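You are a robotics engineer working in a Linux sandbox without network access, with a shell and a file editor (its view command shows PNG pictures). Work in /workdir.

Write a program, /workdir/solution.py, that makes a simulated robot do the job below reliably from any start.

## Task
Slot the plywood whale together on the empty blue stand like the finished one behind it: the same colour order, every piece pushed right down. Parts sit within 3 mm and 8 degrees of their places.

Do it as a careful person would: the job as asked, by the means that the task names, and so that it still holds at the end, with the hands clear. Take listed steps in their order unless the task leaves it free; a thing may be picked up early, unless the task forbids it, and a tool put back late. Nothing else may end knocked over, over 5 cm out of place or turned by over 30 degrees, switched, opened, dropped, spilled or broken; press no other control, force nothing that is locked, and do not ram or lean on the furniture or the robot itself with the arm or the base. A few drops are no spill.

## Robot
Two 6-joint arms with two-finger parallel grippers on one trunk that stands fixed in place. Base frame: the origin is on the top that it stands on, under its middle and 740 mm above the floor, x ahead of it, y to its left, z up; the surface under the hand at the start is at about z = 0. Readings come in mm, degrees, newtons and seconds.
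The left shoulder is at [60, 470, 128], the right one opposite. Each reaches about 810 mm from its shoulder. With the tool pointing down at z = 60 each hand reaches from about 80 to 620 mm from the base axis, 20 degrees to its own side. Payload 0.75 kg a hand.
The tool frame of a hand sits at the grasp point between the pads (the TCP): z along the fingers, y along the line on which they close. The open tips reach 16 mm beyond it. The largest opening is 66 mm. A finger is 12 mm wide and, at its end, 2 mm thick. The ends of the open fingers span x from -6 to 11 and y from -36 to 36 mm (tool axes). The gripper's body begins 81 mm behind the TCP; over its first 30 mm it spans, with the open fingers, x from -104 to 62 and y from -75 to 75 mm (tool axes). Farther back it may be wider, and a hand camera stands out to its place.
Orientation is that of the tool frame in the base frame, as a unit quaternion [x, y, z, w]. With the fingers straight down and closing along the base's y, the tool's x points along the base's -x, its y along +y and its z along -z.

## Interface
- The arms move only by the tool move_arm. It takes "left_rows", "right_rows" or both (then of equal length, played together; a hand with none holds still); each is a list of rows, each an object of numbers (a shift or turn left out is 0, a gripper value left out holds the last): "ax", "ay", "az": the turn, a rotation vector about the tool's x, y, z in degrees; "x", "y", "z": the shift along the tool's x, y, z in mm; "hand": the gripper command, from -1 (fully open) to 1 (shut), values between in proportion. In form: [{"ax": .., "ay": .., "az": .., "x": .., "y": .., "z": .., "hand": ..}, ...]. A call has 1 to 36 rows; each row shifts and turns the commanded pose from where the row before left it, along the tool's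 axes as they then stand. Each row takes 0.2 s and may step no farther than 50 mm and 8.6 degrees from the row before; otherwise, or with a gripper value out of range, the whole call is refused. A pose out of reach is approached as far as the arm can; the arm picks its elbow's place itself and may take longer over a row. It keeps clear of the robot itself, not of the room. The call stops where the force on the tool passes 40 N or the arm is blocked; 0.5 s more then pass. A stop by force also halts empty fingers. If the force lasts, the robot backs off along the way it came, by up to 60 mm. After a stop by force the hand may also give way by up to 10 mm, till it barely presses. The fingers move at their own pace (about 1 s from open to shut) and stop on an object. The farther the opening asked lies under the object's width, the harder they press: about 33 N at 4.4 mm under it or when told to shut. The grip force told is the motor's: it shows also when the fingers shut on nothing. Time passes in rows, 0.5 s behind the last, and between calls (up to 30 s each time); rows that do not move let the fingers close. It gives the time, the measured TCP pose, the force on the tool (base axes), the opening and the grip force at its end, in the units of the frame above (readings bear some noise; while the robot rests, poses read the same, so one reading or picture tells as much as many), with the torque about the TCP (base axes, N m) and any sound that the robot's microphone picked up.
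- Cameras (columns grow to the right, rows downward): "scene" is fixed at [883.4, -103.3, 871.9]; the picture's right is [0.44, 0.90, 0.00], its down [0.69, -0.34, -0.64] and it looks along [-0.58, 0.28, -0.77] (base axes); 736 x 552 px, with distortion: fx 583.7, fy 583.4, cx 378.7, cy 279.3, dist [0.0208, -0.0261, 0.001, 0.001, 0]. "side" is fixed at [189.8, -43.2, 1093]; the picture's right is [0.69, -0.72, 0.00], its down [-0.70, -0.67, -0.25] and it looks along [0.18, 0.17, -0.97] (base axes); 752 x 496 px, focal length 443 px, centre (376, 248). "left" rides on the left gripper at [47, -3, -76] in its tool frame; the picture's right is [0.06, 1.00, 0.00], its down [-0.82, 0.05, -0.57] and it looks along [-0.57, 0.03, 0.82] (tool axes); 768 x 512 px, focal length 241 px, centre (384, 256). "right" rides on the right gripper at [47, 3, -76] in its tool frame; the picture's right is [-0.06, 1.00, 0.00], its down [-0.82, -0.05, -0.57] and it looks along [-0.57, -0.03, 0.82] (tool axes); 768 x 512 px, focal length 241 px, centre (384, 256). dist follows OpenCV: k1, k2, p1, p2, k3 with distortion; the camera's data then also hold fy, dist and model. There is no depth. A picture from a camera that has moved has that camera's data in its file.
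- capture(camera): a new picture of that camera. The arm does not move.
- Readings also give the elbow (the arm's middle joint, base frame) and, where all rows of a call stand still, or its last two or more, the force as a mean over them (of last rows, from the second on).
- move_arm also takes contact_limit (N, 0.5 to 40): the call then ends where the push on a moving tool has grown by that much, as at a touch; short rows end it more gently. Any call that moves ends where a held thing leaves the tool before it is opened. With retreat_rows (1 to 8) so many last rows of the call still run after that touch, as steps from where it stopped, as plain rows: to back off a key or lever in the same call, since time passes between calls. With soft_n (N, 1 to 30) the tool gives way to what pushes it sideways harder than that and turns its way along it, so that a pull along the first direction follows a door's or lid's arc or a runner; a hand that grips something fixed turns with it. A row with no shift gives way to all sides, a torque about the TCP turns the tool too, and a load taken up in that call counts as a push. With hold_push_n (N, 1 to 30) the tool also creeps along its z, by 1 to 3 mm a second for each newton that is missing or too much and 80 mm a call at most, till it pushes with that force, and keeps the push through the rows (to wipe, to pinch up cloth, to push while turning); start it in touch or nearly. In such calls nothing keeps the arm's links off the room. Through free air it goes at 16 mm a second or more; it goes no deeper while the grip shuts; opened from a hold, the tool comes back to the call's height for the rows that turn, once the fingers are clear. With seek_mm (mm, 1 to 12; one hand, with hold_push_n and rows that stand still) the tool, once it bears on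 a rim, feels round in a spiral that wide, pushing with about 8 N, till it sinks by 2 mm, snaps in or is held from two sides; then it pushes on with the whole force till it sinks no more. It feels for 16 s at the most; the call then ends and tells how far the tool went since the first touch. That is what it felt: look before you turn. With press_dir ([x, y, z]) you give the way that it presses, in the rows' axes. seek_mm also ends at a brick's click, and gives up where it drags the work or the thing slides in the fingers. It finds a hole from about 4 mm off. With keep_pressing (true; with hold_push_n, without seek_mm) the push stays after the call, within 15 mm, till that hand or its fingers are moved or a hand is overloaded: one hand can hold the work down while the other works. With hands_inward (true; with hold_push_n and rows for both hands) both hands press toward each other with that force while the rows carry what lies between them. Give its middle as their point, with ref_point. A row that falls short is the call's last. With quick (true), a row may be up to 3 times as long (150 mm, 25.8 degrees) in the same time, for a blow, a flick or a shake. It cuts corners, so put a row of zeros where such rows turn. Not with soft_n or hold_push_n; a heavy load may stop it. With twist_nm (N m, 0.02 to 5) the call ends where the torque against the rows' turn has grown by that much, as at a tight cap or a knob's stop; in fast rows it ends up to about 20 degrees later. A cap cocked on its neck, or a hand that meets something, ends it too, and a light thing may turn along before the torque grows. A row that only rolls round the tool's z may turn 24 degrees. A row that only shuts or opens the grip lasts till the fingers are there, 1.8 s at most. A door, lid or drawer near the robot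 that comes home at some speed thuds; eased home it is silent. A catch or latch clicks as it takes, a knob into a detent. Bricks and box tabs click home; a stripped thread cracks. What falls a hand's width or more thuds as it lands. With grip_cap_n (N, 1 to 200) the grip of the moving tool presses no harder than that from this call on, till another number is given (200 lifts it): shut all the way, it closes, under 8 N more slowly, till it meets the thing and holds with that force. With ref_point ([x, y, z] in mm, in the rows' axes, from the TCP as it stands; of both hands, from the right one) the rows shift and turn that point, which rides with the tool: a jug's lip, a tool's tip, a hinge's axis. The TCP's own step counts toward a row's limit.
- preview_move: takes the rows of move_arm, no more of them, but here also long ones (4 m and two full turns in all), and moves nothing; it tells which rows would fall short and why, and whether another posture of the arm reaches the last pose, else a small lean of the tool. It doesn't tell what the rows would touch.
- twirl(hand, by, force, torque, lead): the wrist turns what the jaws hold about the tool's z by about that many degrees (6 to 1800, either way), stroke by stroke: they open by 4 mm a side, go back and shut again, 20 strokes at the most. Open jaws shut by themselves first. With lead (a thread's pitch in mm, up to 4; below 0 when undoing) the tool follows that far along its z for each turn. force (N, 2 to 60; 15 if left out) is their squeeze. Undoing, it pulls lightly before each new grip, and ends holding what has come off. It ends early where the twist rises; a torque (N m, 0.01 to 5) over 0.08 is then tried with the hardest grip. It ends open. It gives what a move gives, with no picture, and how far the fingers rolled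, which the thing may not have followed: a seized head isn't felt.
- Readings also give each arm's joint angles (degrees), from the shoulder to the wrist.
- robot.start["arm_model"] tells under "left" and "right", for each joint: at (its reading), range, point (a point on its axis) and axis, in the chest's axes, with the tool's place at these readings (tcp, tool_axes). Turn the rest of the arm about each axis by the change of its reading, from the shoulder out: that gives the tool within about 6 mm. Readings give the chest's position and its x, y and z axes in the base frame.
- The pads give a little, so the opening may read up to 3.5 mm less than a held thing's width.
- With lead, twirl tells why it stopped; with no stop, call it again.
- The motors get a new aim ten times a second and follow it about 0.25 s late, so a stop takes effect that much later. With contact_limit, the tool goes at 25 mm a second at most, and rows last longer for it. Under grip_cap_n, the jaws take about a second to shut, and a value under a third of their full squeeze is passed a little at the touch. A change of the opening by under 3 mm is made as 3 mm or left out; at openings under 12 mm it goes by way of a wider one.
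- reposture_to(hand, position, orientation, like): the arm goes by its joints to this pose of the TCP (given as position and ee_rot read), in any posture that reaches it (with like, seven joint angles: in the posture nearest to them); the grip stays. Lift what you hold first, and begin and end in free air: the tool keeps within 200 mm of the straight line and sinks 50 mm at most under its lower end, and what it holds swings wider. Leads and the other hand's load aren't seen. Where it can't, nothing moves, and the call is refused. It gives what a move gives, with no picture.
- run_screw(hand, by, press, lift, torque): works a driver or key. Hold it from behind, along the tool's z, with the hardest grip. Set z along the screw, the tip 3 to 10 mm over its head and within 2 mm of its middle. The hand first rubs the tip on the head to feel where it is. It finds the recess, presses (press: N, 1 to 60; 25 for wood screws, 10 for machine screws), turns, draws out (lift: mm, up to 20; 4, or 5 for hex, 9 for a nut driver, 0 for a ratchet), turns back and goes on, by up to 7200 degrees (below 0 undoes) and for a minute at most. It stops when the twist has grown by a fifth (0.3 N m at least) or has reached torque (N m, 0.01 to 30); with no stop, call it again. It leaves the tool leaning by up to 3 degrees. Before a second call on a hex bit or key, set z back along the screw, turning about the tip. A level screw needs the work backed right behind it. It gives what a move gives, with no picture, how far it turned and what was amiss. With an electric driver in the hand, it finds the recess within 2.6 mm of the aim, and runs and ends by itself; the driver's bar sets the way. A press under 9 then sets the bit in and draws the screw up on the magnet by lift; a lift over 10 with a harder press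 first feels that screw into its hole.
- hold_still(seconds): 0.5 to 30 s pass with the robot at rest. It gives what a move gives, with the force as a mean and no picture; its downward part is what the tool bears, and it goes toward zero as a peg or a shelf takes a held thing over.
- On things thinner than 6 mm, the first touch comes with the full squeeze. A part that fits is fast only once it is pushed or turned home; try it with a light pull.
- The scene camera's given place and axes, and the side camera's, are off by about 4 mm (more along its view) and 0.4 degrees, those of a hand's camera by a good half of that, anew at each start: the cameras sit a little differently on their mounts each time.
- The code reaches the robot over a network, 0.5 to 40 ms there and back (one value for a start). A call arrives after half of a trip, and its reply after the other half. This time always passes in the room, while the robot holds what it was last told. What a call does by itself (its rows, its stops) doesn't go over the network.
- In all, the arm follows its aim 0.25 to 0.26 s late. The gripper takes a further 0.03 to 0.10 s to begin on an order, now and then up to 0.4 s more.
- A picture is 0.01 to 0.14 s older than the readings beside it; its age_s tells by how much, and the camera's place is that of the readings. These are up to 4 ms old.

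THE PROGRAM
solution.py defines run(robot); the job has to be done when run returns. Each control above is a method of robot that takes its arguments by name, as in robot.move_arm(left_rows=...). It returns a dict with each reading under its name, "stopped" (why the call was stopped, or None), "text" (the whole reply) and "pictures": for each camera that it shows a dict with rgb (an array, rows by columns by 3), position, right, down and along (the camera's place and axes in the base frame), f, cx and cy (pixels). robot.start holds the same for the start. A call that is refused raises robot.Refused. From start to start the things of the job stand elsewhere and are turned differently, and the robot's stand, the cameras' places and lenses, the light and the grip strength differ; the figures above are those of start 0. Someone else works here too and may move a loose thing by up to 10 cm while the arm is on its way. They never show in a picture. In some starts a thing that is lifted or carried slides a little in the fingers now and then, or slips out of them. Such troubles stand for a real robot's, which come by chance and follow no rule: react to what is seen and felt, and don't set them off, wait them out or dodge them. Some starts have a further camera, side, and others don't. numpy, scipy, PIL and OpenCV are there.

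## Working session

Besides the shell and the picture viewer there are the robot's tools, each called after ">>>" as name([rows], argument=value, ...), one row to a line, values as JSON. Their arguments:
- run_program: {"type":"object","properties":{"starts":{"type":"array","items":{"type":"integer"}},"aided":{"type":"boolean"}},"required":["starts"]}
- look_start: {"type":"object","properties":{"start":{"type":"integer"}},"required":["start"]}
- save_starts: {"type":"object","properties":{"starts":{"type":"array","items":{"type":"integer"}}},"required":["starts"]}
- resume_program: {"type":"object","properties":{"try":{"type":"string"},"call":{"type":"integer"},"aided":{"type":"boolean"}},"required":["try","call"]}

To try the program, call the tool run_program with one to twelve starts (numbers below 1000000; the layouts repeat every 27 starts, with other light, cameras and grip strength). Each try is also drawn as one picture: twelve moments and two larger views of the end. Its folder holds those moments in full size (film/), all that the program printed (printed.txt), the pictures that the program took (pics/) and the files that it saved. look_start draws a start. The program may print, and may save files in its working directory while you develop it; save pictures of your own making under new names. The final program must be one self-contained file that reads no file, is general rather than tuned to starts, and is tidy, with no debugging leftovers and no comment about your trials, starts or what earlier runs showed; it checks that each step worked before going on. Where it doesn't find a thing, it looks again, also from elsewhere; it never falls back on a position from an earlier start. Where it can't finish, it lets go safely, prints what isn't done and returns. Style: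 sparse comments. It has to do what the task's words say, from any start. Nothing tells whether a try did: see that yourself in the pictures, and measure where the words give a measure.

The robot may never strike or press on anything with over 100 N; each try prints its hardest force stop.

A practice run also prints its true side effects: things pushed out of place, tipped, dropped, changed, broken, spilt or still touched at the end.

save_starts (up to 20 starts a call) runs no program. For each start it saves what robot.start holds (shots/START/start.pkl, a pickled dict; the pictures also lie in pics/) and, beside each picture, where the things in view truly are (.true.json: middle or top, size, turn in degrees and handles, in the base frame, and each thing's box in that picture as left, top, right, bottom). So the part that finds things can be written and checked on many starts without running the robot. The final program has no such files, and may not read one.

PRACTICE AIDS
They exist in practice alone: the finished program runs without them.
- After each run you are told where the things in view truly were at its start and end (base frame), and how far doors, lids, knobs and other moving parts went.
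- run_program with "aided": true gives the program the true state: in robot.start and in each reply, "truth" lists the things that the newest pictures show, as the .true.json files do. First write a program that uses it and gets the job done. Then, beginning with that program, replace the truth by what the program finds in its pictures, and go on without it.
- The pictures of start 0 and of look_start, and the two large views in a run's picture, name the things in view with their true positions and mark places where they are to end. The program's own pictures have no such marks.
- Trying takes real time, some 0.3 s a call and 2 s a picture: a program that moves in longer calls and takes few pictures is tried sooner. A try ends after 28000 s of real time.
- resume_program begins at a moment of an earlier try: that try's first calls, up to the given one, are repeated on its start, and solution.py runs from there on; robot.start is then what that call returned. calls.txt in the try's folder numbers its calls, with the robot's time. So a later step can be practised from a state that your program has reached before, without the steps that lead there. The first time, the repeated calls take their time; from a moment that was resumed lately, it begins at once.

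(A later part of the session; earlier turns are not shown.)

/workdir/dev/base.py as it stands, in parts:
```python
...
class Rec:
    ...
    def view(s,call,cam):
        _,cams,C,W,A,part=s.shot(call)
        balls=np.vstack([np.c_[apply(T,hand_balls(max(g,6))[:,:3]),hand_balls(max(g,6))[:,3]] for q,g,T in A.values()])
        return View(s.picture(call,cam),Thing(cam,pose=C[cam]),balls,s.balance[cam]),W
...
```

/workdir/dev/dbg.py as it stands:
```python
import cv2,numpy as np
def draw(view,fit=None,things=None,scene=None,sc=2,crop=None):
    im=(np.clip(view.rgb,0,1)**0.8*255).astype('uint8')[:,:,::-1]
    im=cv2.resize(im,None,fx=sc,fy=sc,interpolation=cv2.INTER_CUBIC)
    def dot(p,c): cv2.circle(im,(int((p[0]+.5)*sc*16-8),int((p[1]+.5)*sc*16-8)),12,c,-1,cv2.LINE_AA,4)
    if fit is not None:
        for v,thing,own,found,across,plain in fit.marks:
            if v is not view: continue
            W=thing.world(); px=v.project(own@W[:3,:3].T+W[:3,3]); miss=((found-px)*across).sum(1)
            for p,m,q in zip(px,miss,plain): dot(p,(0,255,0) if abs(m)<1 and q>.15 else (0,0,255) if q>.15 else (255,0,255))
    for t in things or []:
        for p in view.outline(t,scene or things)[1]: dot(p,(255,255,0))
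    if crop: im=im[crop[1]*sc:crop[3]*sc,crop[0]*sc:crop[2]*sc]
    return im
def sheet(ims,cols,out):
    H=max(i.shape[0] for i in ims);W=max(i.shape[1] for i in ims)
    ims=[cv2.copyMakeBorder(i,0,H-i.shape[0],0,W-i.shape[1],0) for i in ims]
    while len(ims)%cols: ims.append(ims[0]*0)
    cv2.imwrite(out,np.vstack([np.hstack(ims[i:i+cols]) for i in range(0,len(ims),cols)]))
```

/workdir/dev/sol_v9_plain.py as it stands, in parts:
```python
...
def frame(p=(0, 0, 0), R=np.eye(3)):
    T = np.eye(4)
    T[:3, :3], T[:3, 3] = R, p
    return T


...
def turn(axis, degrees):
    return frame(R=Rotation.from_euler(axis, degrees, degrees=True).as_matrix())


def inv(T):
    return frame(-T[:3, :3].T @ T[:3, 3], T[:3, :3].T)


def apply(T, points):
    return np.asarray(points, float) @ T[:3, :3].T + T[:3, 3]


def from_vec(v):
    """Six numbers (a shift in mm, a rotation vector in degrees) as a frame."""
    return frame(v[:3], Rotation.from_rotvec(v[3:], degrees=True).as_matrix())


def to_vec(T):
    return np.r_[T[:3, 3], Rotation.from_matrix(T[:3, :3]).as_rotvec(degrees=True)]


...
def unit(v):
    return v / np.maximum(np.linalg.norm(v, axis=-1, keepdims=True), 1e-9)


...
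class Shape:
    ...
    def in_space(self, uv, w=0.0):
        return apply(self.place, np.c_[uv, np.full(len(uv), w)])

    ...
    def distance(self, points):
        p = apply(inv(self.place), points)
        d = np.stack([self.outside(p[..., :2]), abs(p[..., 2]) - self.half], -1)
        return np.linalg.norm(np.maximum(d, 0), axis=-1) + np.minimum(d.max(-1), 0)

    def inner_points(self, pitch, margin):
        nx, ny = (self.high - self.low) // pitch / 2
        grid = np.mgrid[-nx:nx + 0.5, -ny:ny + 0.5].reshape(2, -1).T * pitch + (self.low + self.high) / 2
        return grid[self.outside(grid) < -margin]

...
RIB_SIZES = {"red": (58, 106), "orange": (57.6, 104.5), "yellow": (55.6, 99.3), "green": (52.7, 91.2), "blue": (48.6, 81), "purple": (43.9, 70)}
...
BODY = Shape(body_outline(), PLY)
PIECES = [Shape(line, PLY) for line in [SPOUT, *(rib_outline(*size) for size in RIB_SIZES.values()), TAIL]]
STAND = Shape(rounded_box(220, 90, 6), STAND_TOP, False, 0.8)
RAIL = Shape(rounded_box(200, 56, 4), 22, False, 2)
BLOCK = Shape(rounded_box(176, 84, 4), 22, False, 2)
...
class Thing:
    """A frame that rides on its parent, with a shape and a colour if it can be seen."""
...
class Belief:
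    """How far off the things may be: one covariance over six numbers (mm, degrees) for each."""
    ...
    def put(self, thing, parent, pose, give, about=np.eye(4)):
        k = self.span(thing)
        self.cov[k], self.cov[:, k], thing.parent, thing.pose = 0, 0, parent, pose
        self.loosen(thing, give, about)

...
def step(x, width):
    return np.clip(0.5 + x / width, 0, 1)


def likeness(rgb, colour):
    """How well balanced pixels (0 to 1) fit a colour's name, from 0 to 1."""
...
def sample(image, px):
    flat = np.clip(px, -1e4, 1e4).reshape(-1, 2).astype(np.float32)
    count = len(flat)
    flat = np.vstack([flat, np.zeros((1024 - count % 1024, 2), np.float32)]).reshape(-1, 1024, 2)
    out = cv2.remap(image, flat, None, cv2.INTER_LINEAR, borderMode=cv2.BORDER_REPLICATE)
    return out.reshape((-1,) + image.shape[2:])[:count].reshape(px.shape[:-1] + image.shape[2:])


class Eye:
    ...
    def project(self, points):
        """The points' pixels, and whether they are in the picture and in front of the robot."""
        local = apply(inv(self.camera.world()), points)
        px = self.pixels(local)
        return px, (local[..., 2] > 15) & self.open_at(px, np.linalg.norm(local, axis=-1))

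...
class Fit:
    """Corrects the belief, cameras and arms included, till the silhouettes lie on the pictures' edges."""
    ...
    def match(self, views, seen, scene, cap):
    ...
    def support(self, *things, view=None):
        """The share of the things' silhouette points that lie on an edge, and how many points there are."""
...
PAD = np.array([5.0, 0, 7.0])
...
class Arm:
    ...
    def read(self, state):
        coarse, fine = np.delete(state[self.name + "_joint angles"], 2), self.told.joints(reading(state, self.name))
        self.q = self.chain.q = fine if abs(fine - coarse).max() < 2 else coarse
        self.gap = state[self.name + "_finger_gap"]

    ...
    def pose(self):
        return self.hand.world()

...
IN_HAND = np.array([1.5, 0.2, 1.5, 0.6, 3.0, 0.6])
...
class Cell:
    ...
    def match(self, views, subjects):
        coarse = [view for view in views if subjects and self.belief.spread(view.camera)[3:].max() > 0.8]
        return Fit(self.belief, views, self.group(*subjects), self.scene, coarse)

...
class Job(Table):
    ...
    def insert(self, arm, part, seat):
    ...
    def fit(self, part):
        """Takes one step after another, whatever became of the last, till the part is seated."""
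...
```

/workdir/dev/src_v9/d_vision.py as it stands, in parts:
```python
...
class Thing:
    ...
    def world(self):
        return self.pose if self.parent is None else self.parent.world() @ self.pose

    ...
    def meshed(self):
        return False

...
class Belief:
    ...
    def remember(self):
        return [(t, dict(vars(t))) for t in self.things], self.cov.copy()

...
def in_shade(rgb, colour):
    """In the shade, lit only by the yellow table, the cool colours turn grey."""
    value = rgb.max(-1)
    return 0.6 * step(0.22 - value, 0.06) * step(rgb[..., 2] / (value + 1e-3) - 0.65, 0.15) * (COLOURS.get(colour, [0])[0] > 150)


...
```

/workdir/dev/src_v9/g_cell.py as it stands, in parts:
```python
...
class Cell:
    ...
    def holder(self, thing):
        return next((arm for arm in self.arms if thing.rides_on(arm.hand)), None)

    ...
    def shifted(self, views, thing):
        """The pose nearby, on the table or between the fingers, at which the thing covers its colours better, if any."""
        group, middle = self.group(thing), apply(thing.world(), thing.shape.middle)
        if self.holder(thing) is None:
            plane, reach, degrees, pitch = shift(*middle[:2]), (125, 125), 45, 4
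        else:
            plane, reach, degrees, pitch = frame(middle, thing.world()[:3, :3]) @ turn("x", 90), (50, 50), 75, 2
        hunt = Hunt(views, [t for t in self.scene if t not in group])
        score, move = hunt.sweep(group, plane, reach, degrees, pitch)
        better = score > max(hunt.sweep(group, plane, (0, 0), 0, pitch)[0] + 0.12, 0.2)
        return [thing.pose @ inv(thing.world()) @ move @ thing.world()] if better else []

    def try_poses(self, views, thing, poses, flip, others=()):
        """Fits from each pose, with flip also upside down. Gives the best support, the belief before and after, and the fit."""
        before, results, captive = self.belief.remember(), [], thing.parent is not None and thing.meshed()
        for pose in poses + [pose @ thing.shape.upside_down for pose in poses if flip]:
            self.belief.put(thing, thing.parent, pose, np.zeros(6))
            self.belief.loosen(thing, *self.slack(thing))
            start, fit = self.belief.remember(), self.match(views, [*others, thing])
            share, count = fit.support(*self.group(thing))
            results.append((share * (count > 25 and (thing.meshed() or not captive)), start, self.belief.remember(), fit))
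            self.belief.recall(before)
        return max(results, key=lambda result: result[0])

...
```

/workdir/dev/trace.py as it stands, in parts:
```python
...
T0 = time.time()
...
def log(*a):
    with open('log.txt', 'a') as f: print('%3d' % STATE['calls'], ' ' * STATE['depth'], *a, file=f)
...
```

>>> run_program(starts=[23505,21873,22689])

```text
start 23505: the program crashed; ended at 1003 s after 409 calls; force stops 0; side effects: whale spout is still touched; picture: runs/026_start23505/film.png
truly, at the start (base frame, mm): blue whale stand middle [277.0, -103.0, 12.0], turned 88.0 degrees; whale body middle [148.0, -96.0, 78.0], turned 96.0 degrees; red whale rib middle [360.0, -354.0, 61.0], turned 102.0 degrees; orange whale rib middle [271.0, 112.0, 60.0], turned 80.0 degrees; yellow whale rib middle [285.0, 195.0, 58.0], turned 80.0 degrees; green whale rib middle [378.0, -436.0, 54.0], turned 102.0 degrees; blue whale rib middle [264.0, 70.0, 48.0], turned 80.0 degrees; purple whale rib middle [350.0, -313.0, 43.0], turned 102.0 degrees; whale tail middle [369.0, -395.0, 43.0], turned 102.0 degrees; whale spout middle [278.0, 153.0, 43.0], turned 80.0 degrees; grooved block middle [364.0, -375.0, 11.0], turned 102.0 degrees; grooved block middle [274.0, 132.0, 11.0], turned 80.0 degrees; grooved rail middle [149.0, -112.0, 11.0], turned 96.0 degrees; finished whale model middle [27.0, -223.0, 92.0], turned 87.0 degrees
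truly, at the end (base frame, mm): blue whale stand middle [278.0, -102.0, 12.0], turned 88.0 degrees; whale body middle [278.0, -93.0, 78.0], turned 88.0 degrees; red whale rib middle [276.0, -168.0, 95.0], turned 88.0 degrees; orange whale rib middle [277.0, -140.0, 94.0], turned -91.0 degrees; yellow whale rib middle [277.0, -112.0, 92.0], turned -92.0 degrees; green whale rib middle [278.0, -84.0, 88.0], turned 89.0 degrees; blue whale rib middle [278.0, -56.0, 82.0], turned 88.0 degrees; purple whale rib middle [279.0, -28.0, 77.0], turned 88.0 degrees; whale tail middle [369.0, -395.0, 43.0], turned 102.0 degrees; whale spout middle [126.0, -106.0, 339.0], turned -8.0 degrees; grooved rail middle [149.0, -112.0, 11.0], turned 96.0 degrees; finished whale model middle [27.0, -223.0, 92.0], turned 87.0 degrees; grooved block middle [275.0, 134.0, 11.0], turned 81.0 degrees; grooved block middle [364.0, -375.0, 11.0], turned 102.0 degrees
the orange rib has moved
the orange rib isn't where it was
the orange rib isn't where it was
the orange rib isn't where it was
the orange rib isn't where it was
the orange rib has moved
Timeout (0:25:00)!
Thread 0x00007fcb1a35d780 (most recent call first):
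  File "solution.py", line 1958 in call
  File "solution.py", line 911 in send
  File "solution.py", line 935 in follow
  File "solution.py", line 1985 in g
  File "solution.py", line 961 in travel
  File "solution.py", line 1182 in go_to_any
  File "solution.py", line 1642 in watch
  File "solution.py", line 1985 in g
  File "solution.py", line 1738 in hand_over
  File "solution.py", line 1985 in g
  File "solution.py", line 1875 in advance
  File "solution.py", line 1580 in attempt
  File "solution.py", line 1885 in fit
  File "solution.py", line 1985 in g
  File "solution.py", line 1925 in build
  File "solution.py", line 1580 in attempt
  File "solution.py", line 1936 in run
  File "solution.py", line 2046 in run
  File "solution.py", line 2056 in run
  File "<frozen runpy>", line 88 in _run_code
  File "<frozen runpy>", line 203 in _run_module_as_main

start 21873: the program ran to its end; ended at 884 s after 419 calls; force stops 0; side effects: none; picture: runs/026_start21873/film.png
truly, at the start (base frame, mm): blue whale stand middle [297.0, -10.0, 12.0], turned 74.0 degrees; whale body middle [137.0, 20.0, 78.0], turned 106.0 degrees; red whale rib middle [131.0, -244.0, 61.0], turned 115.0 degrees; orange whale rib middle [379.0, 226.0, 60.0], turned 90.0 degrees; yellow whale rib middle [379.0, 310.0, 58.0], turned 90.0 degrees; green whale rib middle [167.0, -320.0, 54.0], turned 115.0 degrees; blue whale rib middle [379.0, 184.0, 48.0], turned 90.0 degrees; purple whale rib middle [113.0, -206.0, 43.0], turned 115.0 degrees; whale tail middle [149.0, -282.0, 43.0], turned 115.0 degrees; whale spout middle [379.0, 268.0, 43.0], turned 90.0 degrees; grooved block middle [379.0, 247.0, 11.0], turned 90.0 degrees; grooved rail middle [141.0,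 5.0, 11.0], turned 106.0 degrees; grooved block middle [140.0, -263.0, 11.0], turned 115.0 degrees
truly, at the end (base frame, mm): blue whale stand middle [297.0, -10.0, 12.0], turned 74.0 degrees; whale body middle [300.0, -1.0, 78.0], turned 74.0 degrees; red whale rib middle [279.0, -74.0, 95.0], turned 73.0 degrees; orange whale rib middle [287.0, -47.0, 94.0], turned 72.0 degrees; yellow whale rib middle [295.0, -20.0, 92.0], turned 73.0 degrees; green whale rib middle [302.0, 7.0, 88.0], turned -106.0 degrees; blue whale rib middle [310.0, 34.0, 82.0], turned 74.0 degrees; purple whale rib middle [318.0, 61.0, 77.0], turned 74.0 degrees; whale tail middle [334.0, 114.0, 147.0], turned 74.0 degrees; whale spout middle [270.0, -102.0, 137.0], turned 73.0 degrees; grooved block middle [379.0, 248.0, 11.0], turned 88.0 degrees; grooved block middle [140.0, -263.0, 11.0], turned 115.0 degrees
The whale is finished.
real 1410 cpu 83 calls 419

start 22689: the program crashed; ended at 957 s after 409 calls; force stops 0; side effects: whale spout is still touched; picture: runs/026_start22689/film.png
truly, at the start (base frame, mm): blue whale stand middle [317.0, -128.0, 12.0], turned -90.0 degrees; whale body middle [123.0, -78.0, 78.0], turned 112.0 degrees; red whale rib middle [209.0, -378.0, 61.0], turned 114.0 degrees; orange whale rib middle [319.0, 85.0, 60.0], turned 55.0 degrees; yellow whale rib middle [367.0, 154.0, 58.0], turned 55.0 degrees; green whale rib middle [244.0, -454.0, 54.0], turned 114.0 degrees; blue whale rib middle [295.0, 51.0, 48.0], turned 55.0 degrees; purple whale rib middle [192.0, -339.0, 43.0], turned 114.0 degrees; whale tail middle [226.0, -416.0, 43.0], turned 114.0 degrees; whale spout middle [343.0, 119.0, 43.0], turned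 55.0 degrees; grooved block middle [331.0, 102.0, 11.0], turned 55.0 degrees; grooved rail middle [129.0, -92.0, 11.0], turned 112.0 degrees; grooved block middle [218.0, -397.0, 11.0], turned 114.0 degrees; finished whale model middle [-41.0, -218.0, 92.0], turned 107.0 degrees
truly, at the end (base frame, mm): blue whale stand middle [317.0, -128.0, 12.0], turned -90.0 degrees; whale body middle [318.0, -138.0, 78.0], turned -90.0 degrees; red whale rib middle [319.0, -62.0, 95.0], turned 90.0 degrees; orange whale rib middle [319.0, -90.0, 94.0], turned 89.0 degrees; yellow whale rib middle [318.0, -118.0, 92.0], turned -89.0 degrees; green whale rib middle [318.0, -146.0, 88.0], turned 90.0 degrees; blue whale rib middle [318.0, -174.0, 82.0], turned -90.0 degrees; purple whale rib middle [318.0, -202.0, 77.0], turned 90.0 degrees; whale tail middle [226.0, -416.0, 43.0], turned 114.0 degrees; whale spout middle [319.0, -33.0, 138.0], turned 90.0 degrees; grooved block middle [331.0, 102.0, 11.0], turned 55.0 degrees; grooved rail middle [128.0, -92.0, 11.0], turned 112.0 degrees; grooved block middle [218.0, -397.0, 11.0], turned 114.0 degrees; finished whale model middle [-41.0, -218.0, 92.0], turned 107.0 degrees
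the yellow rib has moved
the yellow rib has moved
Timeout (0:25:00)!
Thread 0x00007f5ac66a3780 (most recent call first):
  File "solution.py", line 1958 in call
  File "solution.py", line 911 in send
  File "solution.py", line 935 in follow
  File "solution.py", line 1985 in g
  File "solution.py", line 987 in relax
  File "solution.py", line 1794 in leave_in_slot
  File "solution.py", line 1784 in insert
  File "solution.py", line 1985 in g
  File "solution.py", line 1873 in advance
  File "solution.py", line 1580 in attempt
  File "solution.py", line 1885 in fit
  File "solution.py", line 1985 in g
  File "solution.py", line 1925 in build
  File "solution.py", line 1580 in attempt
  File "solution.py", line 1936 in run
  File "solution.py", line 2046 in run
  File "solution.py", line 2056 in run
  File "<frozen runpy>", line 88 in _run_code
  File "<frozen runpy>", line 203 in _run_module_as_main
```

```bash
cd /workdir; grep -n "STUCK" runs/026_start23505/log.txt runs/026_start22689/log.txt; n=$(grep -n "STUCK" runs/026_start23505/log.txt | head -1 | cut -d: -f1); sed -n "$((n-32)),$((n+50))p" runs/026_start23505/log.txt | cut -c1-210
```

```text
runs/026_start23505/log.txt:393:261    STUCK the orange rib has moved
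runs/026_start23505/log.txt:415:270    STUCK the orange rib isn't where it was
runs/026_start23505/log.txt:435:279    STUCK the orange rib isn't where it was
runs/026_start23505/log.txt:455:288    STUCK the orange rib isn't where it was
runs/026_start23505/log.txt:475:297    STUCK the orange rib isn't where it was
runs/026_start23505/log.txt:495:306    STUCK the orange rib has moved
runs/026_start22689/log.txt:394:244    STUCK the yellow rib has moved
runs/026_start22689/log.txt:416:252    STUCK the yellow rib has moved
244          orange rib sup 0.84/176 
244    grip 22.0
245     gap 22.1 0.1
246     > l 8 free miss [ 1.  -0.5  0.8] [-0.1   0.21 -0.43  0.16  0.4  -0.09] gap 22.1 F [ 0.  2. -2.] q [ 88   5 121 -60  60 111]
247     look le 0.2s chi 3 sta 0.94/667 rai 0.00/0 blo 0.76/390 blo 0.00/0 mod 0.00/0
247          orange rib sup 0.87/129 
247    take left orange rib
248      > l 5 free miss [-0.6 -0.7 -0.5] [ 0.13  0.15 -0.03 -0.14  0.03  0.39] gap 22.1 F [ 0. -2. -1.] q [ 85   7 121 -62  57 113]
249      > l 6 free miss [-0.2  0.8 -0.3] [ 0.08  0.05  0.05  0.02  0.22 -0.26] gap 22.1 F [-0.  3. -2.] q [ 83   8 121 -64  55 113]
249     grip 0.0
250      gap 5.1 21.3
251     > l 6 push miss [ 0.8  0.9 -1. ] [-0.11  0.01  0.3  -0.34 -0.2   0.5 ] gap 5.1 F [ 1. -1. -0.] q [ 83   6 120 -62  57 110]
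252     > l 4 free miss [ 0.3  1.5 -1.7] [-0.02  0.04  0.37 -0.23 -0.01  0.22] gap 5.1 F [-0.  1. -3.] q [ 83   2 117 -59  60 103]
252   plan orange rib
252    0.2s right 50@18,81 w6 [167.  53. 245.  10.  -5. -92.]  crowd 0.0
252   hand_over orange rib right
252    park right
253      > r 28 free miss [0.5 0.5 1.4] [ 0.31  0.03 -0.23 -0.27  0.02  0.18] gap 14.1 F [3. 2. 4.] q [  5 -35 115   0  80   0]
254     > l 25 free miss [ 1.3  0.2 -0.2] [-0.37 -0.03  0.13  0.55 -0.14 -0.5 ] gap 5.1 F [ 1. -4.  2.] q [ 74 -17 100  10  50 -28]
254    watch right orange rib
254     grip 66.0
255      gap 65.9 0.2
256      > r 29 free miss [-0.5  0.7 -0.2] [ 0.09  0.18 -0.3   0.05  0.   -0.15] gap 65.9 F [7. 8. 2.] q [ 50  46  34  78 112 110]
257     look ri 0.1s chi 1 ora 0.99/248
257          orange rib sup 0.99/248 [ 1.3 -0.1 -0.9  0.5  0.3 -0.3]
257    grip 22.0
258     gap 21.8 0.1
260     > r 43 free miss [ 1.7 -0.6  1.5] [-0.22 -0.01 -0.29  0.01  0.31  0.1 ] gap 21.8 F [1. 0. 0.] q [ 78  -8  91   3  45 -14]
261      sweep orange rib orange (50, 50) 0.57 [-49.  -0. -35.  -0.  45.  -0.] 0.0s
261      try orange rib 2 0.81 0.1s
261     look ri 0.1s chi 1 ora 0.81/94
261          orange rib sup 0.81/94 [29.8 -0.3 37.   0.3 47.6 -0.2]
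261    STUCK the orange rib has moved
261   recover
261    grip 0.0
262     gap 5.1 20.9
262    park right
263      > r 29 free miss [-0.7  0.2  0.3] [-0.1  -0.09 -0.02  0.2   0.16 -0.1 ] gap 21.8 F [0. 0. 1.] q [  5 -35 115   0  80   0]
263    park left
264      > l 25 free miss [-0.   0.8 -1.1] [-0.32  0.06  0.14  0.17 -0.03 -0.33] gap 5.1 F [3. 0. 1.] q [  5 -35 115   0  80   0]
264    park right
264   plan orange rib
264    0.2s right 20@-16,89 w6 [262. -14. 142.  30.  18. -39.]  crowd 0.3
264   hand_over orange rib right
264    park right
266     > l 38 free miss [-1.5  1.6  0.9] [ 0.26 -0.28  0.3  -0.15  0.39  0.07] gap 5.1 F [-1.  5. -3.] q [ 89  10  97 -79  49  71]
266    watch right orange rib
266     grip 66.0
267      gap 65.9 0.0
269      > r 50 free miss [-0.1 -0.3 -3.7] [-0.03  0.47  0.16 -0.2   0.12  0.09] gap 65.9 F [ 1.  2. -3.] q [  75  -11  149 -150   38  -38]
270      sweep orange rib orange (50, 50) 0.41 [-30.   0.  37.   0.  41.  -0.] 0.0s
270      try orange rib 1 0.06 0.1s
270     look ri 0.2s chi 0 ora 0.04/209
270          orange rib sup 0.04/209 [30.8 -0.3 36.5  0.3 48.6 -0.2]
270    STUCK the orange rib isn't where it was
270   recover
270    grip 0.0
271     gap 5.1 21.5
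271    park right
273      > r 50 free miss [ 0.  -1.3 -1.1] [-0.96  0.07  0.12  0.83 -0.03 -0.85] gap 65.9 F [ 2.  0. -2.] q [  4 -35 115   1  80  -1]
273    park left
275      > l 34 free miss [ 2.1 -1.  -1.3] [-0.07  0.48 -0.06  0.33 -0.25 -0.2 ] gap 5.1 F [-1. -1. -2.] q [  5 -35 115   0  80   0]
275    park right
275   plan orange rib
275    0.2s right 20@16,89 w6 [ 193.  -79.  239.    8.    7. -102.]  crowd 0.0
275   hand_over orange rib right
275    park right
277     > l 38 free miss [-0.3 -0.2  1.3] [ 0.08 -0.06 -0.12 -0.   -0.16  0.02] gap 5.1 F [ 1. -1.  1.] q [  60    2  101  103   44 -109]
277    watch right orange rib
278      > r 28 free miss [ 0.7 -0.3 -0.1] [-0.04  0.12 -0.3  -0.17  0.17  0.34] gap 65.9 F [ 1. -0. -1.] q [ 37  22  77  73 116  85]
279      sweep orange rib orange (50, 50) 0.67 [ 25.   0.  56.   0. -53.   0.] 0.0s
279      try orange rib 2 0.24 0.1s
279     look ri 0.2s chi 0 ora 0.06/262
279          orange rib sup 0.06/262 [31.8 -0.3 35.9  0.2 49.4 -0.2]
279    STUCK the orange rib isn't where it was
279   recover
279    grip 0.0
280     gap 5.1 20.8
280    park right
281      > r 28 free miss [-1.   1.9 -2.1] [ 0.43 -0.19  0.51  0.06 -0.26  0.19] gap 65.9 F [ 1.  0. -1.] q [  5 -35 116   0  80   0]
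281    park left
283      > l 38 free miss [-0.1  0.7 -0. ] [-0.28  0.01 -0.02  0.15  0.07 -0.29] gap 5.1 F [-2. -0. -3.] q [  5 -35 115   0  80   0]
283    park right
```

```bash
cd /workdir; for n in $(grep -n "STUCK" runs/026_start22689/log.txt | cut -d: -f1); do sed -n "$((n-14)),$((n))p" runs/026_start22689/log.txt | cut -c1-210; echo ...; done; grep -c "^.* try " runs/021_*/log.txt runs/026*/log.txt; grep -h -B1 -A2 " try " runs/021_*/log.txt | cut -c1-170 | head -90
```

```text
237     > l 23 free miss [-0.1 -0.7  0.9] [-0.09  0.24 -0.45  0.33  0.27 -0.07] gap 4.9 F [ 1. -3.  3.] q [ 71   7  67  21  71 -32]
237    watch right yellow rib
237     grip 66.0
238      gap 66.0 0.0
239      > r 33 free miss [ 0.1 -0.   0.6] [-0.04 -0.13 -0.21 -0.31 -0.13  0.21] gap 66.0 F [-0. -1. -1.] q [ 43  21  81  89 112 115]
240     look ri 0.1s chi 1 yel 1.00/214
240          yellow rib sup 1.00/214 [ 0.2 -0.1  0.1  0.5 -0.3 -0. ]
240    grip 22.0
241     gap 21.8 0.2
243     > r 48 free miss [0.3 1.4 0.2] [-0.04  0.11  0.04  0.17 -0.45 -0.06] gap 21.8 F [-1.  2. -0.] q [ 75 -23  97   8  50   0]
244      sweep yellow rib yellow (50, 50) 0.60 [-69.   0.  -4.  -0.  71.   0.] 0.0s
244      try yellow rib 2 0.83 0.1s
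244     look ri 0.2s chi 1 yel 0.83/93
244          yellow rib sup 0.83/93 [ 6.1 -0.2 46.5 -0.  71.3  0.4]
244    STUCK the yellow rib has moved
...
247    park right
247   plan yellow rib
247    0.2s right 30@-16,80 w6 [372.  -9. 224.  22.   9.  -8.]  crowd 0.0
247   hand_over yellow rib right
247    park right
249     > l 38 free miss [ 0.2  0.2 -0.6] [-0.02 -0.01 -0.1   0.38 -0.02 -0.15] gap 4.9 F [-0. -7.  1.] q [ 83  25  79 -96  76  79]
249    watch right yellow rib
249     grip 66.0
250      gap 66.0 0.1
251      > r 32 free miss [-0.7  0.7 -0.5] [ 0.17 -0.01  0.22  0.34 -0.09  0.21] gap 66.0 F [ 2.  1. -2.] q [ 24   7 116 102  71  55]
252      sweep yellow rib yellow (50, 50) 0.74 [ 19.   0.  66.   0. -71.   0.] 0.0s
252      try yellow rib 2 0.61 0.1s
252     look ri 0.2s chi 1 yel 0.61/174
252          yellow rib sup 0.61/174 [ 0.  -0.  -0.   0.2 -0.4  0.2]
252    STUCK the yellow rib has moved
...
runs/021_start1001/log.txt:26
runs/021_start10010/log.txt:27
runs/021_start11011/log.txt:15
runs/021_start12012/log.txt:15
runs/021_start2002/log.txt:16
runs/021_start3003/log.txt:61
runs/021_start4004/log.txt:17
runs/021_start5005/log.txt:24
runs/021_start6006/log.txt:36
runs/021_start7007/log.txt:48
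runs/021_start8008/log.txt:19
runs/021_start9009/log.txt:27
runs/026_start21873/log.txt:34
runs/026_start22689/log.txt:22
runs/026_start23505/log.txt:18
 11     sweep rail wood (125, 125) 0.48 [0. 0. 0. 0. 0. 0.] 0.1s
 11     try rail 1 0.71 0.5s
 11     sweep block wood (125, 125) 0.01 [ -2.  -3.   0.  -0.  -0. -33.] 0.2s
 11     try block 1 0.95 0.5s
 11    look le 2.6s chi 5 sta 0.84/247 rai 0.69/305 blo 0.95/55 mod 0.00/0 blo 0.84/212
 13    > l 59 free miss [ 0.5  1.2 -0.6] [-0.21  0.36 -0.17 -0.09  0.   -0.11] gap 66.0 F [-2. -2.  1.] q [-34  -3 139  34  97 -11]
 14     sweep stand blue (125, 125) 0.02 [ -1.  28.  -0.   0.  -0. -16.] 0.1s
 14     try stand 1 0.12 0.6s
 14    look le 1.9s chi 12 sta 0.12/57 rai 0.91/234 blo 0.87/453 mod 0.92/166 blo 0.89/204
 15    > l 33 free miss [-0.9 -1.3  0.1] [ 0.33  0.01 -0.03  0.16 -0.22  0.07] gap 66.0 F [ 4. -1. -1.] q [ 31 -10 137 101  49  69]
 16     sweep rail wood (125, 125) 0.31 [-9. -6. -0.  0. -0. -3.] 0.1s
 16     try rail 1 0.61 0.4s
 16     sweep block wood (125, 125) 0.32 [-2.  9.  0. -0. -0.  8.] 0.3s
 16     try block 1 0.68 0.3s
 16    look le 1.9s chi 2 sta 0.97/139 rai 0.62/283 blo 0.84/136 mod 0.00/0 blo 0.68/207
 17    > l 25 free miss [-0.6  0.7 -0.4] [-0.31 -0.23  0.18 -0.04  0.06 -0.3 ] gap 66.0 F [ 2. -2. -0.] q [ -7 -39 137  32  94  52]
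--
 20     sweep block wood (125, 125) 0.34 [ 1.  4.  0. -0. -0.  4.] 0.3s
 20     try block 1 0.73 0.4s
 20    look le 1.0s chi 3 sta 0.93/201 rai 0.76/192 blo 0.75/64 mod 0.00/0 blo 0.70/252
 20  calibrate right
--
 23     sweep model blue (125, 125) 0.06 [-38.  29.  -0.   0.   0.  27.] 0.6s
 23     try model 1 0.70 0.7s
 23    look ri 2.6s chi 5 sta 1.00/292 rai 0.98/587 blo 0.81/297 mod 0.70/159 blo 0.00/11
 26    > r 80 free miss [-0.8 -0.5 -1.2] [-0.27  0.3   0.18  0.    0.07 -0.28] gap 66.0 F [ 3. -2. -1.] q [-23 -11 131  28  93  44]
--
 29     sweep rail wood (125, 125) 0.50 [-1. -4. -0.  0.  0.  0.] 0.1s
 29     try rail 1 0.75 0.6s
 29     sweep block wood (125, 125) 0.13 [ -5.  -3.  -0.   0.   0. -12.] 0.2s
 29     try block 1 0.65 0.6s
 29    look ri 3.3s chi 3 sta 0.98/123 rai 0.72/303 blo 0.81/152 mod 0.80/610 blo 0.60/104
 30    > r 22 free miss [ 0.6 -0.5  0.1] [-0.04  0.08 -0.17 -0.04  0.05 -0.04] gap 66.0 F [ 1.  0. -1.] q [-23  11 120  32 103  35]
--
 34     sweep model blue (125, 125) 0.12 [  1. -11.   0.  -0.  -0.  -3.] 0.7s
 34     try model 1 0.73 0.5s
 34    look ri 1.9s chi 4 sta 1.00/247 rai 0.85/357 blo 0.75/245 mod 0.72/198 blo 0.91/298
 34  fit body
--
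126      sweep blue rib blue (50, 50) 0.84 [ 1.  0. -8.  0. -4.  0.] 0.0s
126      try blue rib 2 0.70 0.3s
126     look le 0.7s chi 0 sta 0.83/491 blu 0.69/150
126          blue rib off [ 0.68  0.35 71.96  0.17  0.06  0.18] sd [0.6 0.8 0.5 0.6 0.8 0.6] sup 0.69/150 in right hand [ 0.4 -0.1 -0.3  0.3 -0.2 -0.1] lean 0.1
--
149      sweep rail wood (125, 125) 0.04 [ -4. -20.  -0.   0.   0. -38.] 0.0s
149      try rail 1 0.90 0.3s
149     look le 0.7s chi 2 sta 0.00/0 rai 0.90/30 blo 0.86/549 mod 0.82/131 blo 0.00/0
149          green rib sup 0.98/126 
--
186      sweep model blue (125, 125) 0.03 [-16. 144.  -0.  -0.  -0. -33.] 0.6s
186      try model 1 0.49 0.3s
186      sweep block wood (125, 125) 0.53 [-0. -0.  0. -0.  0. -4.] 0.2s
186      try block 1 0.75 0.3s
186     look ri 2.0s chi 4 sta 1.00/58 rai 0.95/102 blo 0.00/0 mod 0.42/67 blo 0.71/522
186          yellow rib sup 0.93/107 
--
216      sweep yellow rib yellow (50, 50) 0.54 [-13.  -0.  -2.  -0.   4.  -0.] 0.0s
216      try yellow rib 1 0.60 0.3s
216     look le 0.8s chi 4 sta 0.80/563 yel 0.57/90
216          yellow rib off [ 1.35  0.15 -2.71  0.01 -1.79 -0.  ] sd [0.9 1.1 0.4 0.7 0.8 0.8] sup 0.57/90 in right hand [-0.8 -0.2  2.1 -0.2  2.2 -0.4] lean -0.3
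--
225      sweep model blue (125, 125) 0.20 [  1. -11.   0.   0.   0.   6.] 1.2s
225      try model 1 0.67 0.9s
225     look ri sc 3.4s chi 5 sta 0.90/510 rai 0.81/318 blo 0.88/253 mod 0.67/453 blo 0.74/213
225          orange rib sup 0.93/101 
--
228      sweep model blue (125, 125) 0.10 [  1. -11.   0.   0.   0.   3.] 0.6s
228      try model 1 0.54 0.4s
228     look ri 1.7s chi 1 sta 0.89/180 rai 0.88/204 blo 0.00/0 mod 0.53/207 blo 0.79/389
228          orange rib sup 0.93/161 
--
242      sweep orange rib orange (50, 50) 0.52 [ 13.  -0.   9.  -0. -45.   0.] 0.0s
242      try orange rib 2 0.64 0.1s
242     look le 0.2s chi 0 ora 0.64/164
242          orange rib sup 0.64/164 [-0.3  0.1 -0.2  0.  -0.9  0.1]
--
280      sweep rail wood (125, 125) 0.71 [ 1.  4.  0.  0.  0. -4.] 0.1s
280      try rail 1 0.76 0.8s
280     look le sc 1.8s chi 3 sta 0.85/392 rai 0.76/176 blo 0.89/522 mod 0.80/768 blo 0.88/77
280          red rib sup 1.00/124 
--
283      sweep stand blue (125, 125) 0.02 [ 14. -55.  -0.   0.   0.  21.] 0.3s
283      try stand 1 0.78 0.4s
283      sweep rail wood (125, 125) 0.07 [ -1.  -4.  -0.   0.   0. -11.] 0.0s
283      try rail 1 0.60 0.4s
283     look le 2.2s chi 2 sta 0.78/45 rai 0.57/56 blo 0.88/448 mod 0.73/225 blo 0.00/0
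283          red rib sup 0.97/159 
--
319      sweep rail wood (125, 125) 0.14 [-61.  23.  -0.   0.   0. -26.] 0.0s
319      try rail 1 0.60 0.2s
```

```bash
cd /workdir; cat > dev/jumps.py <<'E'
import sys,glob,pickle,numpy as np
from scipy.spatial.transform import Rotation
for d in sorted(sum([glob.glob(f'/workdir/runs/{r}*') for r in sys.argv[1:]],[])):
    try: log,shots=pickle.load(open(d+'/rec.pkl','rb'))[:2]
    except Exception as e: continue
    last={}; out=[]
    for call,cams,C,W,A,part in shots:
        for n in ('stand','rail','model'):
            if n in W:
                if n in last:
                    D=np.linalg.inv(last[n])@W[n]; mm=np.linalg.norm(D[:3,3]); a=np.degrees(Rotation.from_matrix(D[:3,:3]).magnitude())
                    if (mm>7 or a>4) and call>12: out.append(f'{call}:{n} {mm:.0f}/{a:.0f}')
                last[n]=W[n]
        for n in W:
            if ('rib' in n or n in('spout','tail')) and n!=part and "'" not in n:
                if n in last:
                    D=np.linalg.inv(last[n])@W[n]; mm=np.linalg.norm(D[:3,3])
                    if mm>7 and call>12: out.append(f'{call}:{n[:3]} {mm:.0f}')
                last[n]=W[n]
            elif n==part: last.pop(n,None)
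    print(d.split('/')[-1],' '.join(out)[:400])
E
python3 dev/jumps.py 021 026
```

```text
021_start1001 
021_start10010 
021_start11011 
021_start12012 
021_start2002 
021_start3003 
021_start4004 
021_start5005 
021_start6006 
021_start7007 
021_start8008 
021_start9009 
026_start21873 
```

```bash
cd /workdir; python3 - <<'E'
import re,glob
# support of the current part in each look, lowest ones
for f in sorted(glob.glob('runs/021_*/log.txt')+glob.glob('runs/026_*/log.txt')):
    L=open(f).read().split('\n'); out=[]
    for l in L:
        m=re.match(r'\s*(\d+)\s+(\w+)( rib)? .*sup (\d\.\d\d)/(\d+)',l)
        if m and float(m[4])<0.55 and int(m[5])>25: out.append(f'{m[1]}:{m[2][:3]} {m[4]}/{m[5]}')
    print(f.split('/')[1],' '.join(out))
E
```

```text
021_start1001 
021_start10010 39:bod 0.48/261 74:pur 0.54/82 115:blu 0.43/108 352:spo 0.47/154
021_start11011 
021_start12012 214:yel 0.50/133
021_start2002 312:spo 0.42/90
021_start3003 339:spo 0.40/130
021_start4004 
021_start5005 
021_start6006 198:gre 0.48/162
021_start7007 330:spo 0.44/225 333:spo 0.41/228 335:spo 0.38/141 338:spo 0.51/186 344:spo 0.40/88 346:spo 0.41/75
021_start8008 131:blu 0.49/65
021_start9009 
026_start21873 236:ora 0.38/120 353:spo 0.38/112
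026_start22689 
026_start23505 270:ora 0.04/209 279:ora 0.06/262 288:ora 0.07/253 297:ora 0.04/268
```

```bash
cd /workdir; ls runs/021_start7007/ov | tr '\n' ' ' | tail -c 700; python3 - <<'E'
import cv2,numpy as np,glob
L=[('021_start7007',330),('021_start7007',335),('021_start7007',344),('026_start21873',353),('026_start21873',236),('021_start3003',339)]
ims=[]
for r,n in L:
    f=sorted(glob.glob(f'runs/{r}/ov/{n:03d}_*.jpg'))
    print(f)
    im=cv2.imread(f[0]); im=cv2.resize(im,None,fx=.62,fy=.62,interpolation=cv2.INTER_AREA); cv2.putText(im,f[0][-20:],(5,20),0,.7,(255,0,255),2); ims.append(im)
cv2.imwrite('/tmp/s.png',np.vstack([np.hstack(ims[i:i+2]) for i in range(0,6,2)]))
E
```

```text
ft.jpg 246_right.jpg 249_right.jpg 254_right.jpg 259_left.jpg 259_right.jpg 263_right.jpg 263_scene.jpg 266_right.jpg 277_left.jpg 281_left.jpg 292_left.jpg 292_right.jpg 295_left.jpg 295_right.jpg 297_right.jpg 300_left.jpg 300_right.jpg 304_right.jpg 309_right.jpg 314_left.jpg 314_right.jpg 318_left.jpg 318_scene.jpg 321_left.jpg 330_left.jpg 330_right.jpg 333_left.jpg 333_right.jpg 335_right.jpg 338_left.jpg 338_right.jpg 344_right.jpg 346_right.jpg 351_left.jpg 351_right.jpg 355_right.jpg 355_scene.jpg 358_right.jpg 369_left.jpg 369_right.jpg 372_left.jpg 372_right.jpg 375_left.jpg 378_left.jpg 378_right.jpg 381_left.jpg 383_left.jpg 388_left.jpg 388_right.jpg 393_left.jpg 393_right.jpg ['runs/021_start7007/ov/330_left.jpg', 'runs/021_start7007/ov/330_right.jpg']
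['runs/021_start7007/ov/335_right.jpg']
['runs/021_start7007/ov/344_right.jpg']
['runs/026_start21873/ov/353_right.jpg']
['runs/026_start21873/ov/236_left.jpg']
['runs/021_start3003/ov/339_right.jpg']
```

View /tmp/s.png

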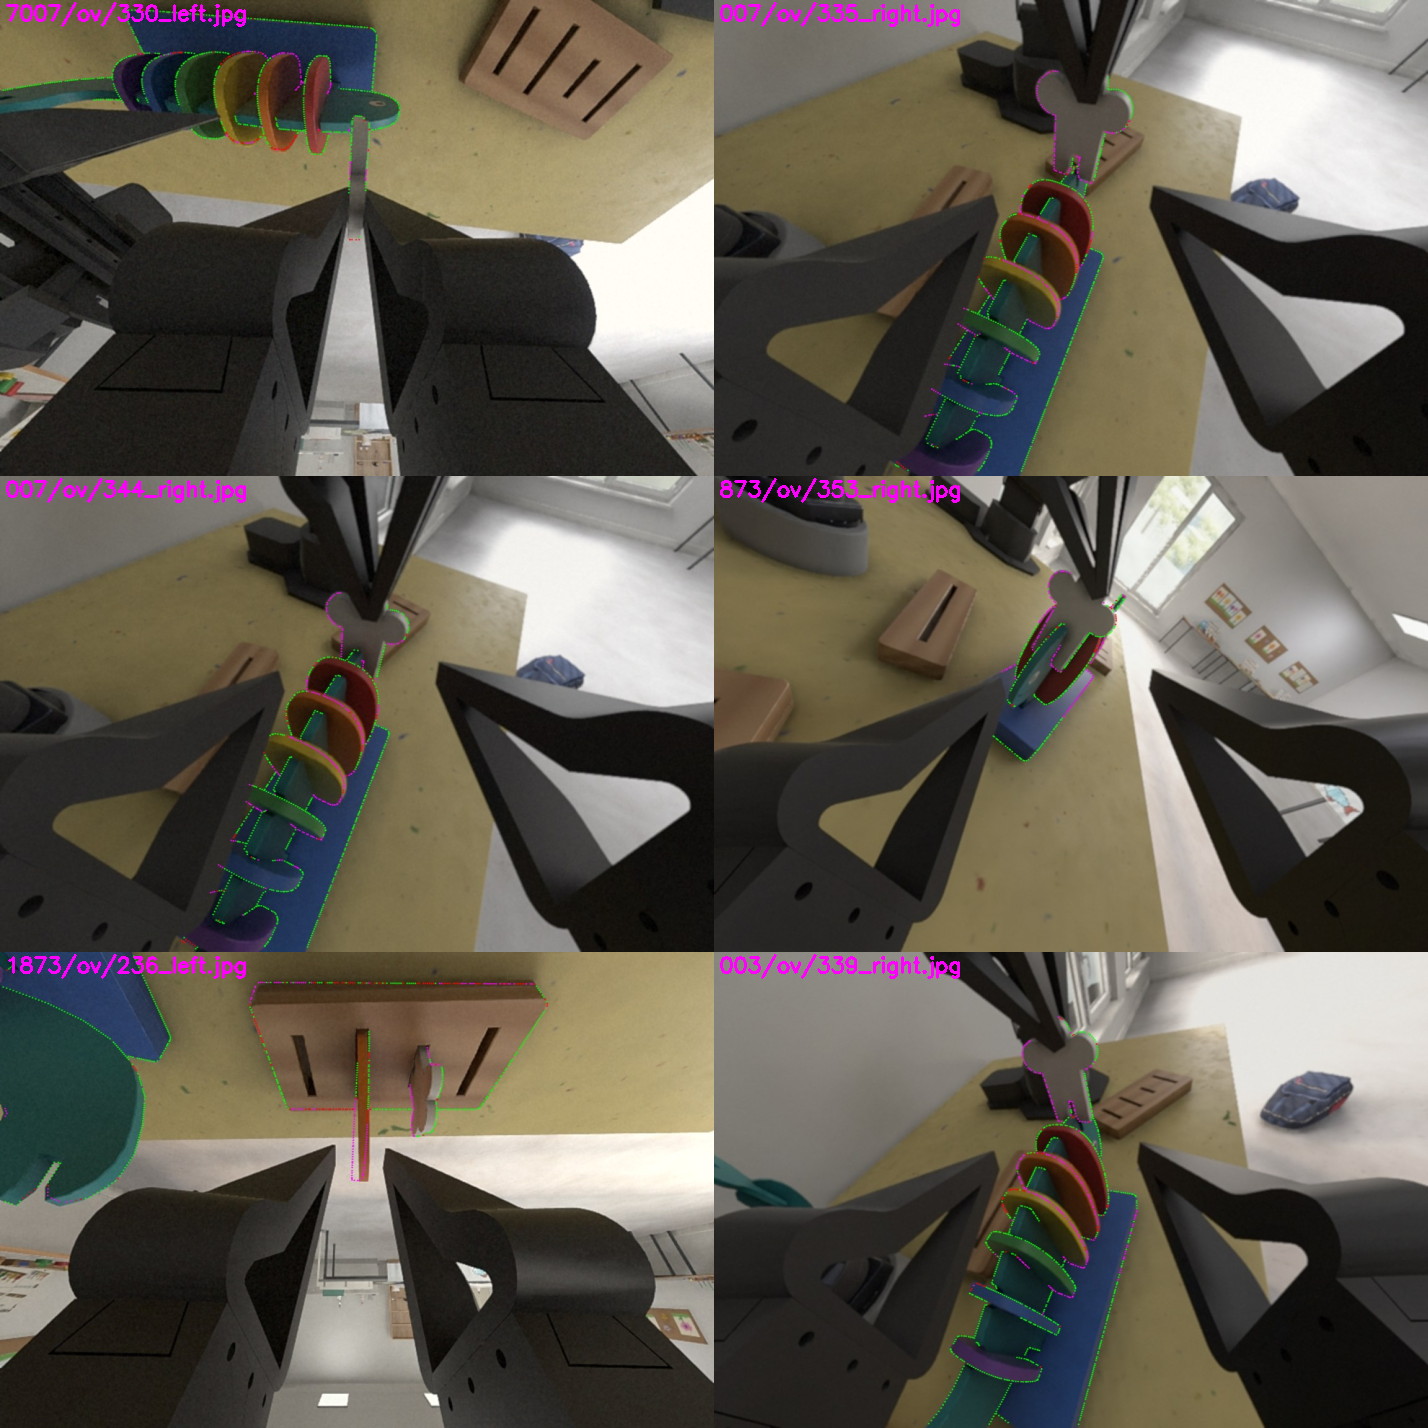

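```bash
cd /workdir; cat > dev/white.py <<'E'
exec(open('/workdir/dev/base.py').read())
rows=[]
for d in sorted(glob.glob('/workdir/runs/021_*'))+['/workdir/runs/026_start21873']:
    R=Rec(d.split('/')[-1])
    for call,cams,C,W,A,part in R.shots:
        if part=='spout' and 'spout' in W:
            for cam in cams:
                if cam in('scene','side'): continue
                try: v,_=R.view(call,cam)
                except Exception as e: continue
                t=Thing('s',None,W['spout'],PIECES[0],'white'); eye=C[cam][:3,3]
                face=abs(unit(apply(t.pose,t.shape.middle)-eye)@t.pose[:3,1])
                if face<.4: continue
                pts=apply(t.pose,t.shape.in_space(t.shape.inner_points(5,4))); px,ok=v.project(pts)
                if ok.sum()<10: continue
                rgb=sample(v.rgb,px[ok]); hsv=cv2.cvtColor(rgb[:,None].astype(np.float32),cv2.COLOR_RGB2HSV)[:,0]
                rows.append((d[-9:],call,cam,*np.median(hsv,0).round(2),likeness(rgb,'white').mean().round(2)))
for r in rows:
    if r[-1]<.7: print(*r)
print(len(rows),np.percentile([r[4] for r in rows],[5,50,90,99]),np.percentile([r[5] for r in rows],[1,5,50,90]))
E
timeout 500 python3 dev/white.py
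```

```text
start1001 357 right 32.21 0.08 0.46 0.66
tart12012 360 right 42.61 0.15 0.31 0.65
start3003 333 right 30.09 0.21 0.29 0.65
start3003 336 right 31.07 0.24 0.29 0.66
start3003 339 right 30.02 0.24 0.25 0.07
start3003 342 right 29.61 0.22 0.3 0.67
start3003 347 right 23.23 0.24 0.25 0.15
start3003 349 right 22.64 0.26 0.2 0.01
start3003 354 right 23.64 0.24 0.24 0.06
start5005 340 left 26.33 0.23 0.31 0.63
start5005 342 left 26.33 0.23 0.3 0.5
start5005 347 left 23.74 0.22 0.34 0.64
start6006 363 right 39.86 0.22 0.31 0.67
start7007 330 right 35.01 0.21 0.24 0.01
start7007 333 right 34.47 0.21 0.24 0.0
start7007 335 right 33.13 0.21 0.25 0.05
start7007 338 right 31.36 0.22 0.24 0.0
start7007 344 right 29.64 0.22 0.21 0.0
start7007 346 right 29.62 0.25 0.19 0.0
start7007 351 right 25.33 0.24 0.21 0.0
start8008 338 right 20.39 0.27 0.28 0.36
start8008 340 right 20.21 0.3 0.25 0.14
start8008 345 right 22.23 0.27 0.31 0.5
tart21873 345 right 38.24 0.21 0.28 0.45
tart21873 350 right 40.76 0.21 0.29 0.6
tart21873 353 right 41.19 0.22 0.26 0.22
tart21873 358 right 38.78 0.22 0.29 0.41
97 [0.08 0.21 0.24 0.27] [0.2  0.24 0.36 0.53]
```

```bash
cd /workdir; cat > dev/white2.py <<'E'
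exec(open('/workdir/dev/base.py').read())
old=in_shade
def new(rgb, colour):
    value = rgb.max(-1)
    if colour == "white":
        return 0.6 * step(value - 0.16, 0.04) * step(rgb.min(-1) / (value + 1e-3) - 0.66, 0.08)
    return old(rgb,colour)
SH={'stand':(STAND,'blue'),'body':(BODY,'teal'),'spout':(PIECES[0],'white'),'tail':(PIECES[-1],'teal'),'rail':(RAIL,'wood'),'block':(BLOCK,'wood')}
SH.update({c+' rib':(s,c) for c,s in zip(RIB_SIZES,PIECES[1:])})
res=[]; rng=np.random.default_rng(0)
for d in sorted(glob.glob('/workdir/runs/021_*'))+['/workdir/runs/026_start21873']:
    R=Rec(d.split('/')[-1])
    for call,cams,C,W,A,part in R.shots:
        if part=='spout' and 'spout' in W:
            for cam in cams:
                if cam in('scene','side'): continue
                try: v,_=R.view(call,cam)
                except Exception as e: continue
                scene=[Thing(n,None,T,*SH[n]) for n,T in W.items() if n in SH]; t=next(x for x in scene if x.name=='spout'); T0=t.pose
                face=abs(unit(apply(t.pose,t.shape.middle)-C[cam][:3,3])@t.pose[:3,1])
                row=[face]; P=from_vec(rng.normal(0,1,6)*[1.5,.3,1.5,.5,3,.5])
                for f in (old,new):
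                    in_shade=f; B=Belief(); B.put(t,None,T0@P,IN_HAND); fit=Fit(B,[v],[t],scene); s,n=fit.support(t)
                    e=to_vec(inv(T0)@t.pose); row+=[s,n,np.linalg.norm(e[[0,2]]),abs(e[1])]
                if row[2]>25: res.append(row)
res=np.array(res)
for name,k in (('face',res[:,0]>.4),('edge',res[:,0]<=.4)):
    r=res[k]; print(name,len(r))
    for o in (1,5): print(' share',np.percentile(r[:,o],[1,5,25,50]),'inplane',np.percentile(r[:,o+2],[50,90,99]),'y',np.percentile(r[:,o+3],[50,90,99]))
E
timeout 550 python3 dev/white2.py
```

```text
face 97
 share [0.28 0.36 0.71 0.83] inplane [0.23 0.68 2.62] y [0.18 0.52 0.76]
 share [0.47 0.7  0.85 0.91] inplane [0.24 0.68 1.12] y [0.18 0.51 0.77]
edge 81
 share [0.46 0.55 0.73 0.79] inplane [1.37 2.52 3.07] y [0.12 0.34 0.64]
 share [0.52 0.6  0.8  0.88] inplane [1.31 2.55 3.17] y [0.12 0.34 0.63]
```

```bash
cd /workdir; python3 - <<'E'
import sys; sys.path.insert(0,'dev'); from ed import sub
sub('d_vision.py',('''    """In the shade, lit only by the yellow table, the cool colours turn grey."""
    value = rgb.max(-1)
''','''    """In the shade, lit only by the yellow table, white turns dull and the cool colours turn grey."""
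    value = rgb.max(-1)
    if colour == "white":
        return 0.6 * step(value - 0.16, 0.04) * step(rgb.min(-1) / (value + 1e-3) - 0.66, 0.08)
'''))
sub('g_cell.py',('''            plane, reach, degrees, pitch = frame(middle, thing.world()[:3, :3]) @ turn("x", 90), (50, 50), 75, 2
''','''            plane, reach, degrees, pitch = frame(middle, thing.world()[:3, :3]) @ turn("x", 90), (70, 70), 75, 2
            # seen edge on, a plate doesn't show how it lies in its own plane
            views = [view for view in views if abs(unit(middle - view.camera.world()[:3, 3]) @ plane[:3, 2]) > 0.25]
            if not views:
                return []
'''),
('''            results.append((share * (count > 25 and (thing.meshed() or not captive)), start, self.belief.remember(), fit))
''','''            off_pads = self.holder(thing) is not None and thing.shape.distance(apply(inv(thing.pose), PAD)) > 10
            possible = count > 25 and not off_pads and (thing.meshed() or not captive)
            results.append((share * possible, start, self.belief.remember(), fit))
'''))
E
cat dev/ex.sh; grep -n STUCK runs/024_start17/log.txt | head -20; grep -n STUCK runs/024_start4/log.txt | head -8;  grep -n STUCK runs/024_start7/log.txt | head -30
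```

```text
#!/bin/bash
# ex.sh run from to
awk -v a=$2 -v b=$3 '$1>=a && $1<=b' runs/$1/log.txt | grep -vE "missing|  try |sweep |  gap |grip |park " | sed -E 's/ +/ /g; s/\] \[[^]]*\] gap/] gap/' | cut -c1-${4:-150}
382:263     STUCK the left arm was stopped: staged drop
437:286     STUCK the orange rib isn't in the fingers
441:288      STUCK the left arm didn't get there
530:334    STUCK the stand has moved
664:421     STUCK the left arm was stopped: staged drop
249:157     STUCK the right arm was stopped: staged drop
328:186    STUCK can't find the green rib
422:245     STUCK the left arm was stopped: staged drop
466:262      STUCK the left arm was stopped: a row fell short
486:272      STUCK the left arm was stopped: a row fell short
506:283      STUCK the left arm was stopped: a row fell short
528:293      STUCK the left arm was stopped: a row fell short
550:303      STUCK the left arm was stopped: a row fell short
189:117     STUCK the left arm was stopped: staged drop
588:265     STUCK the right arm was stopped: staged drop
```

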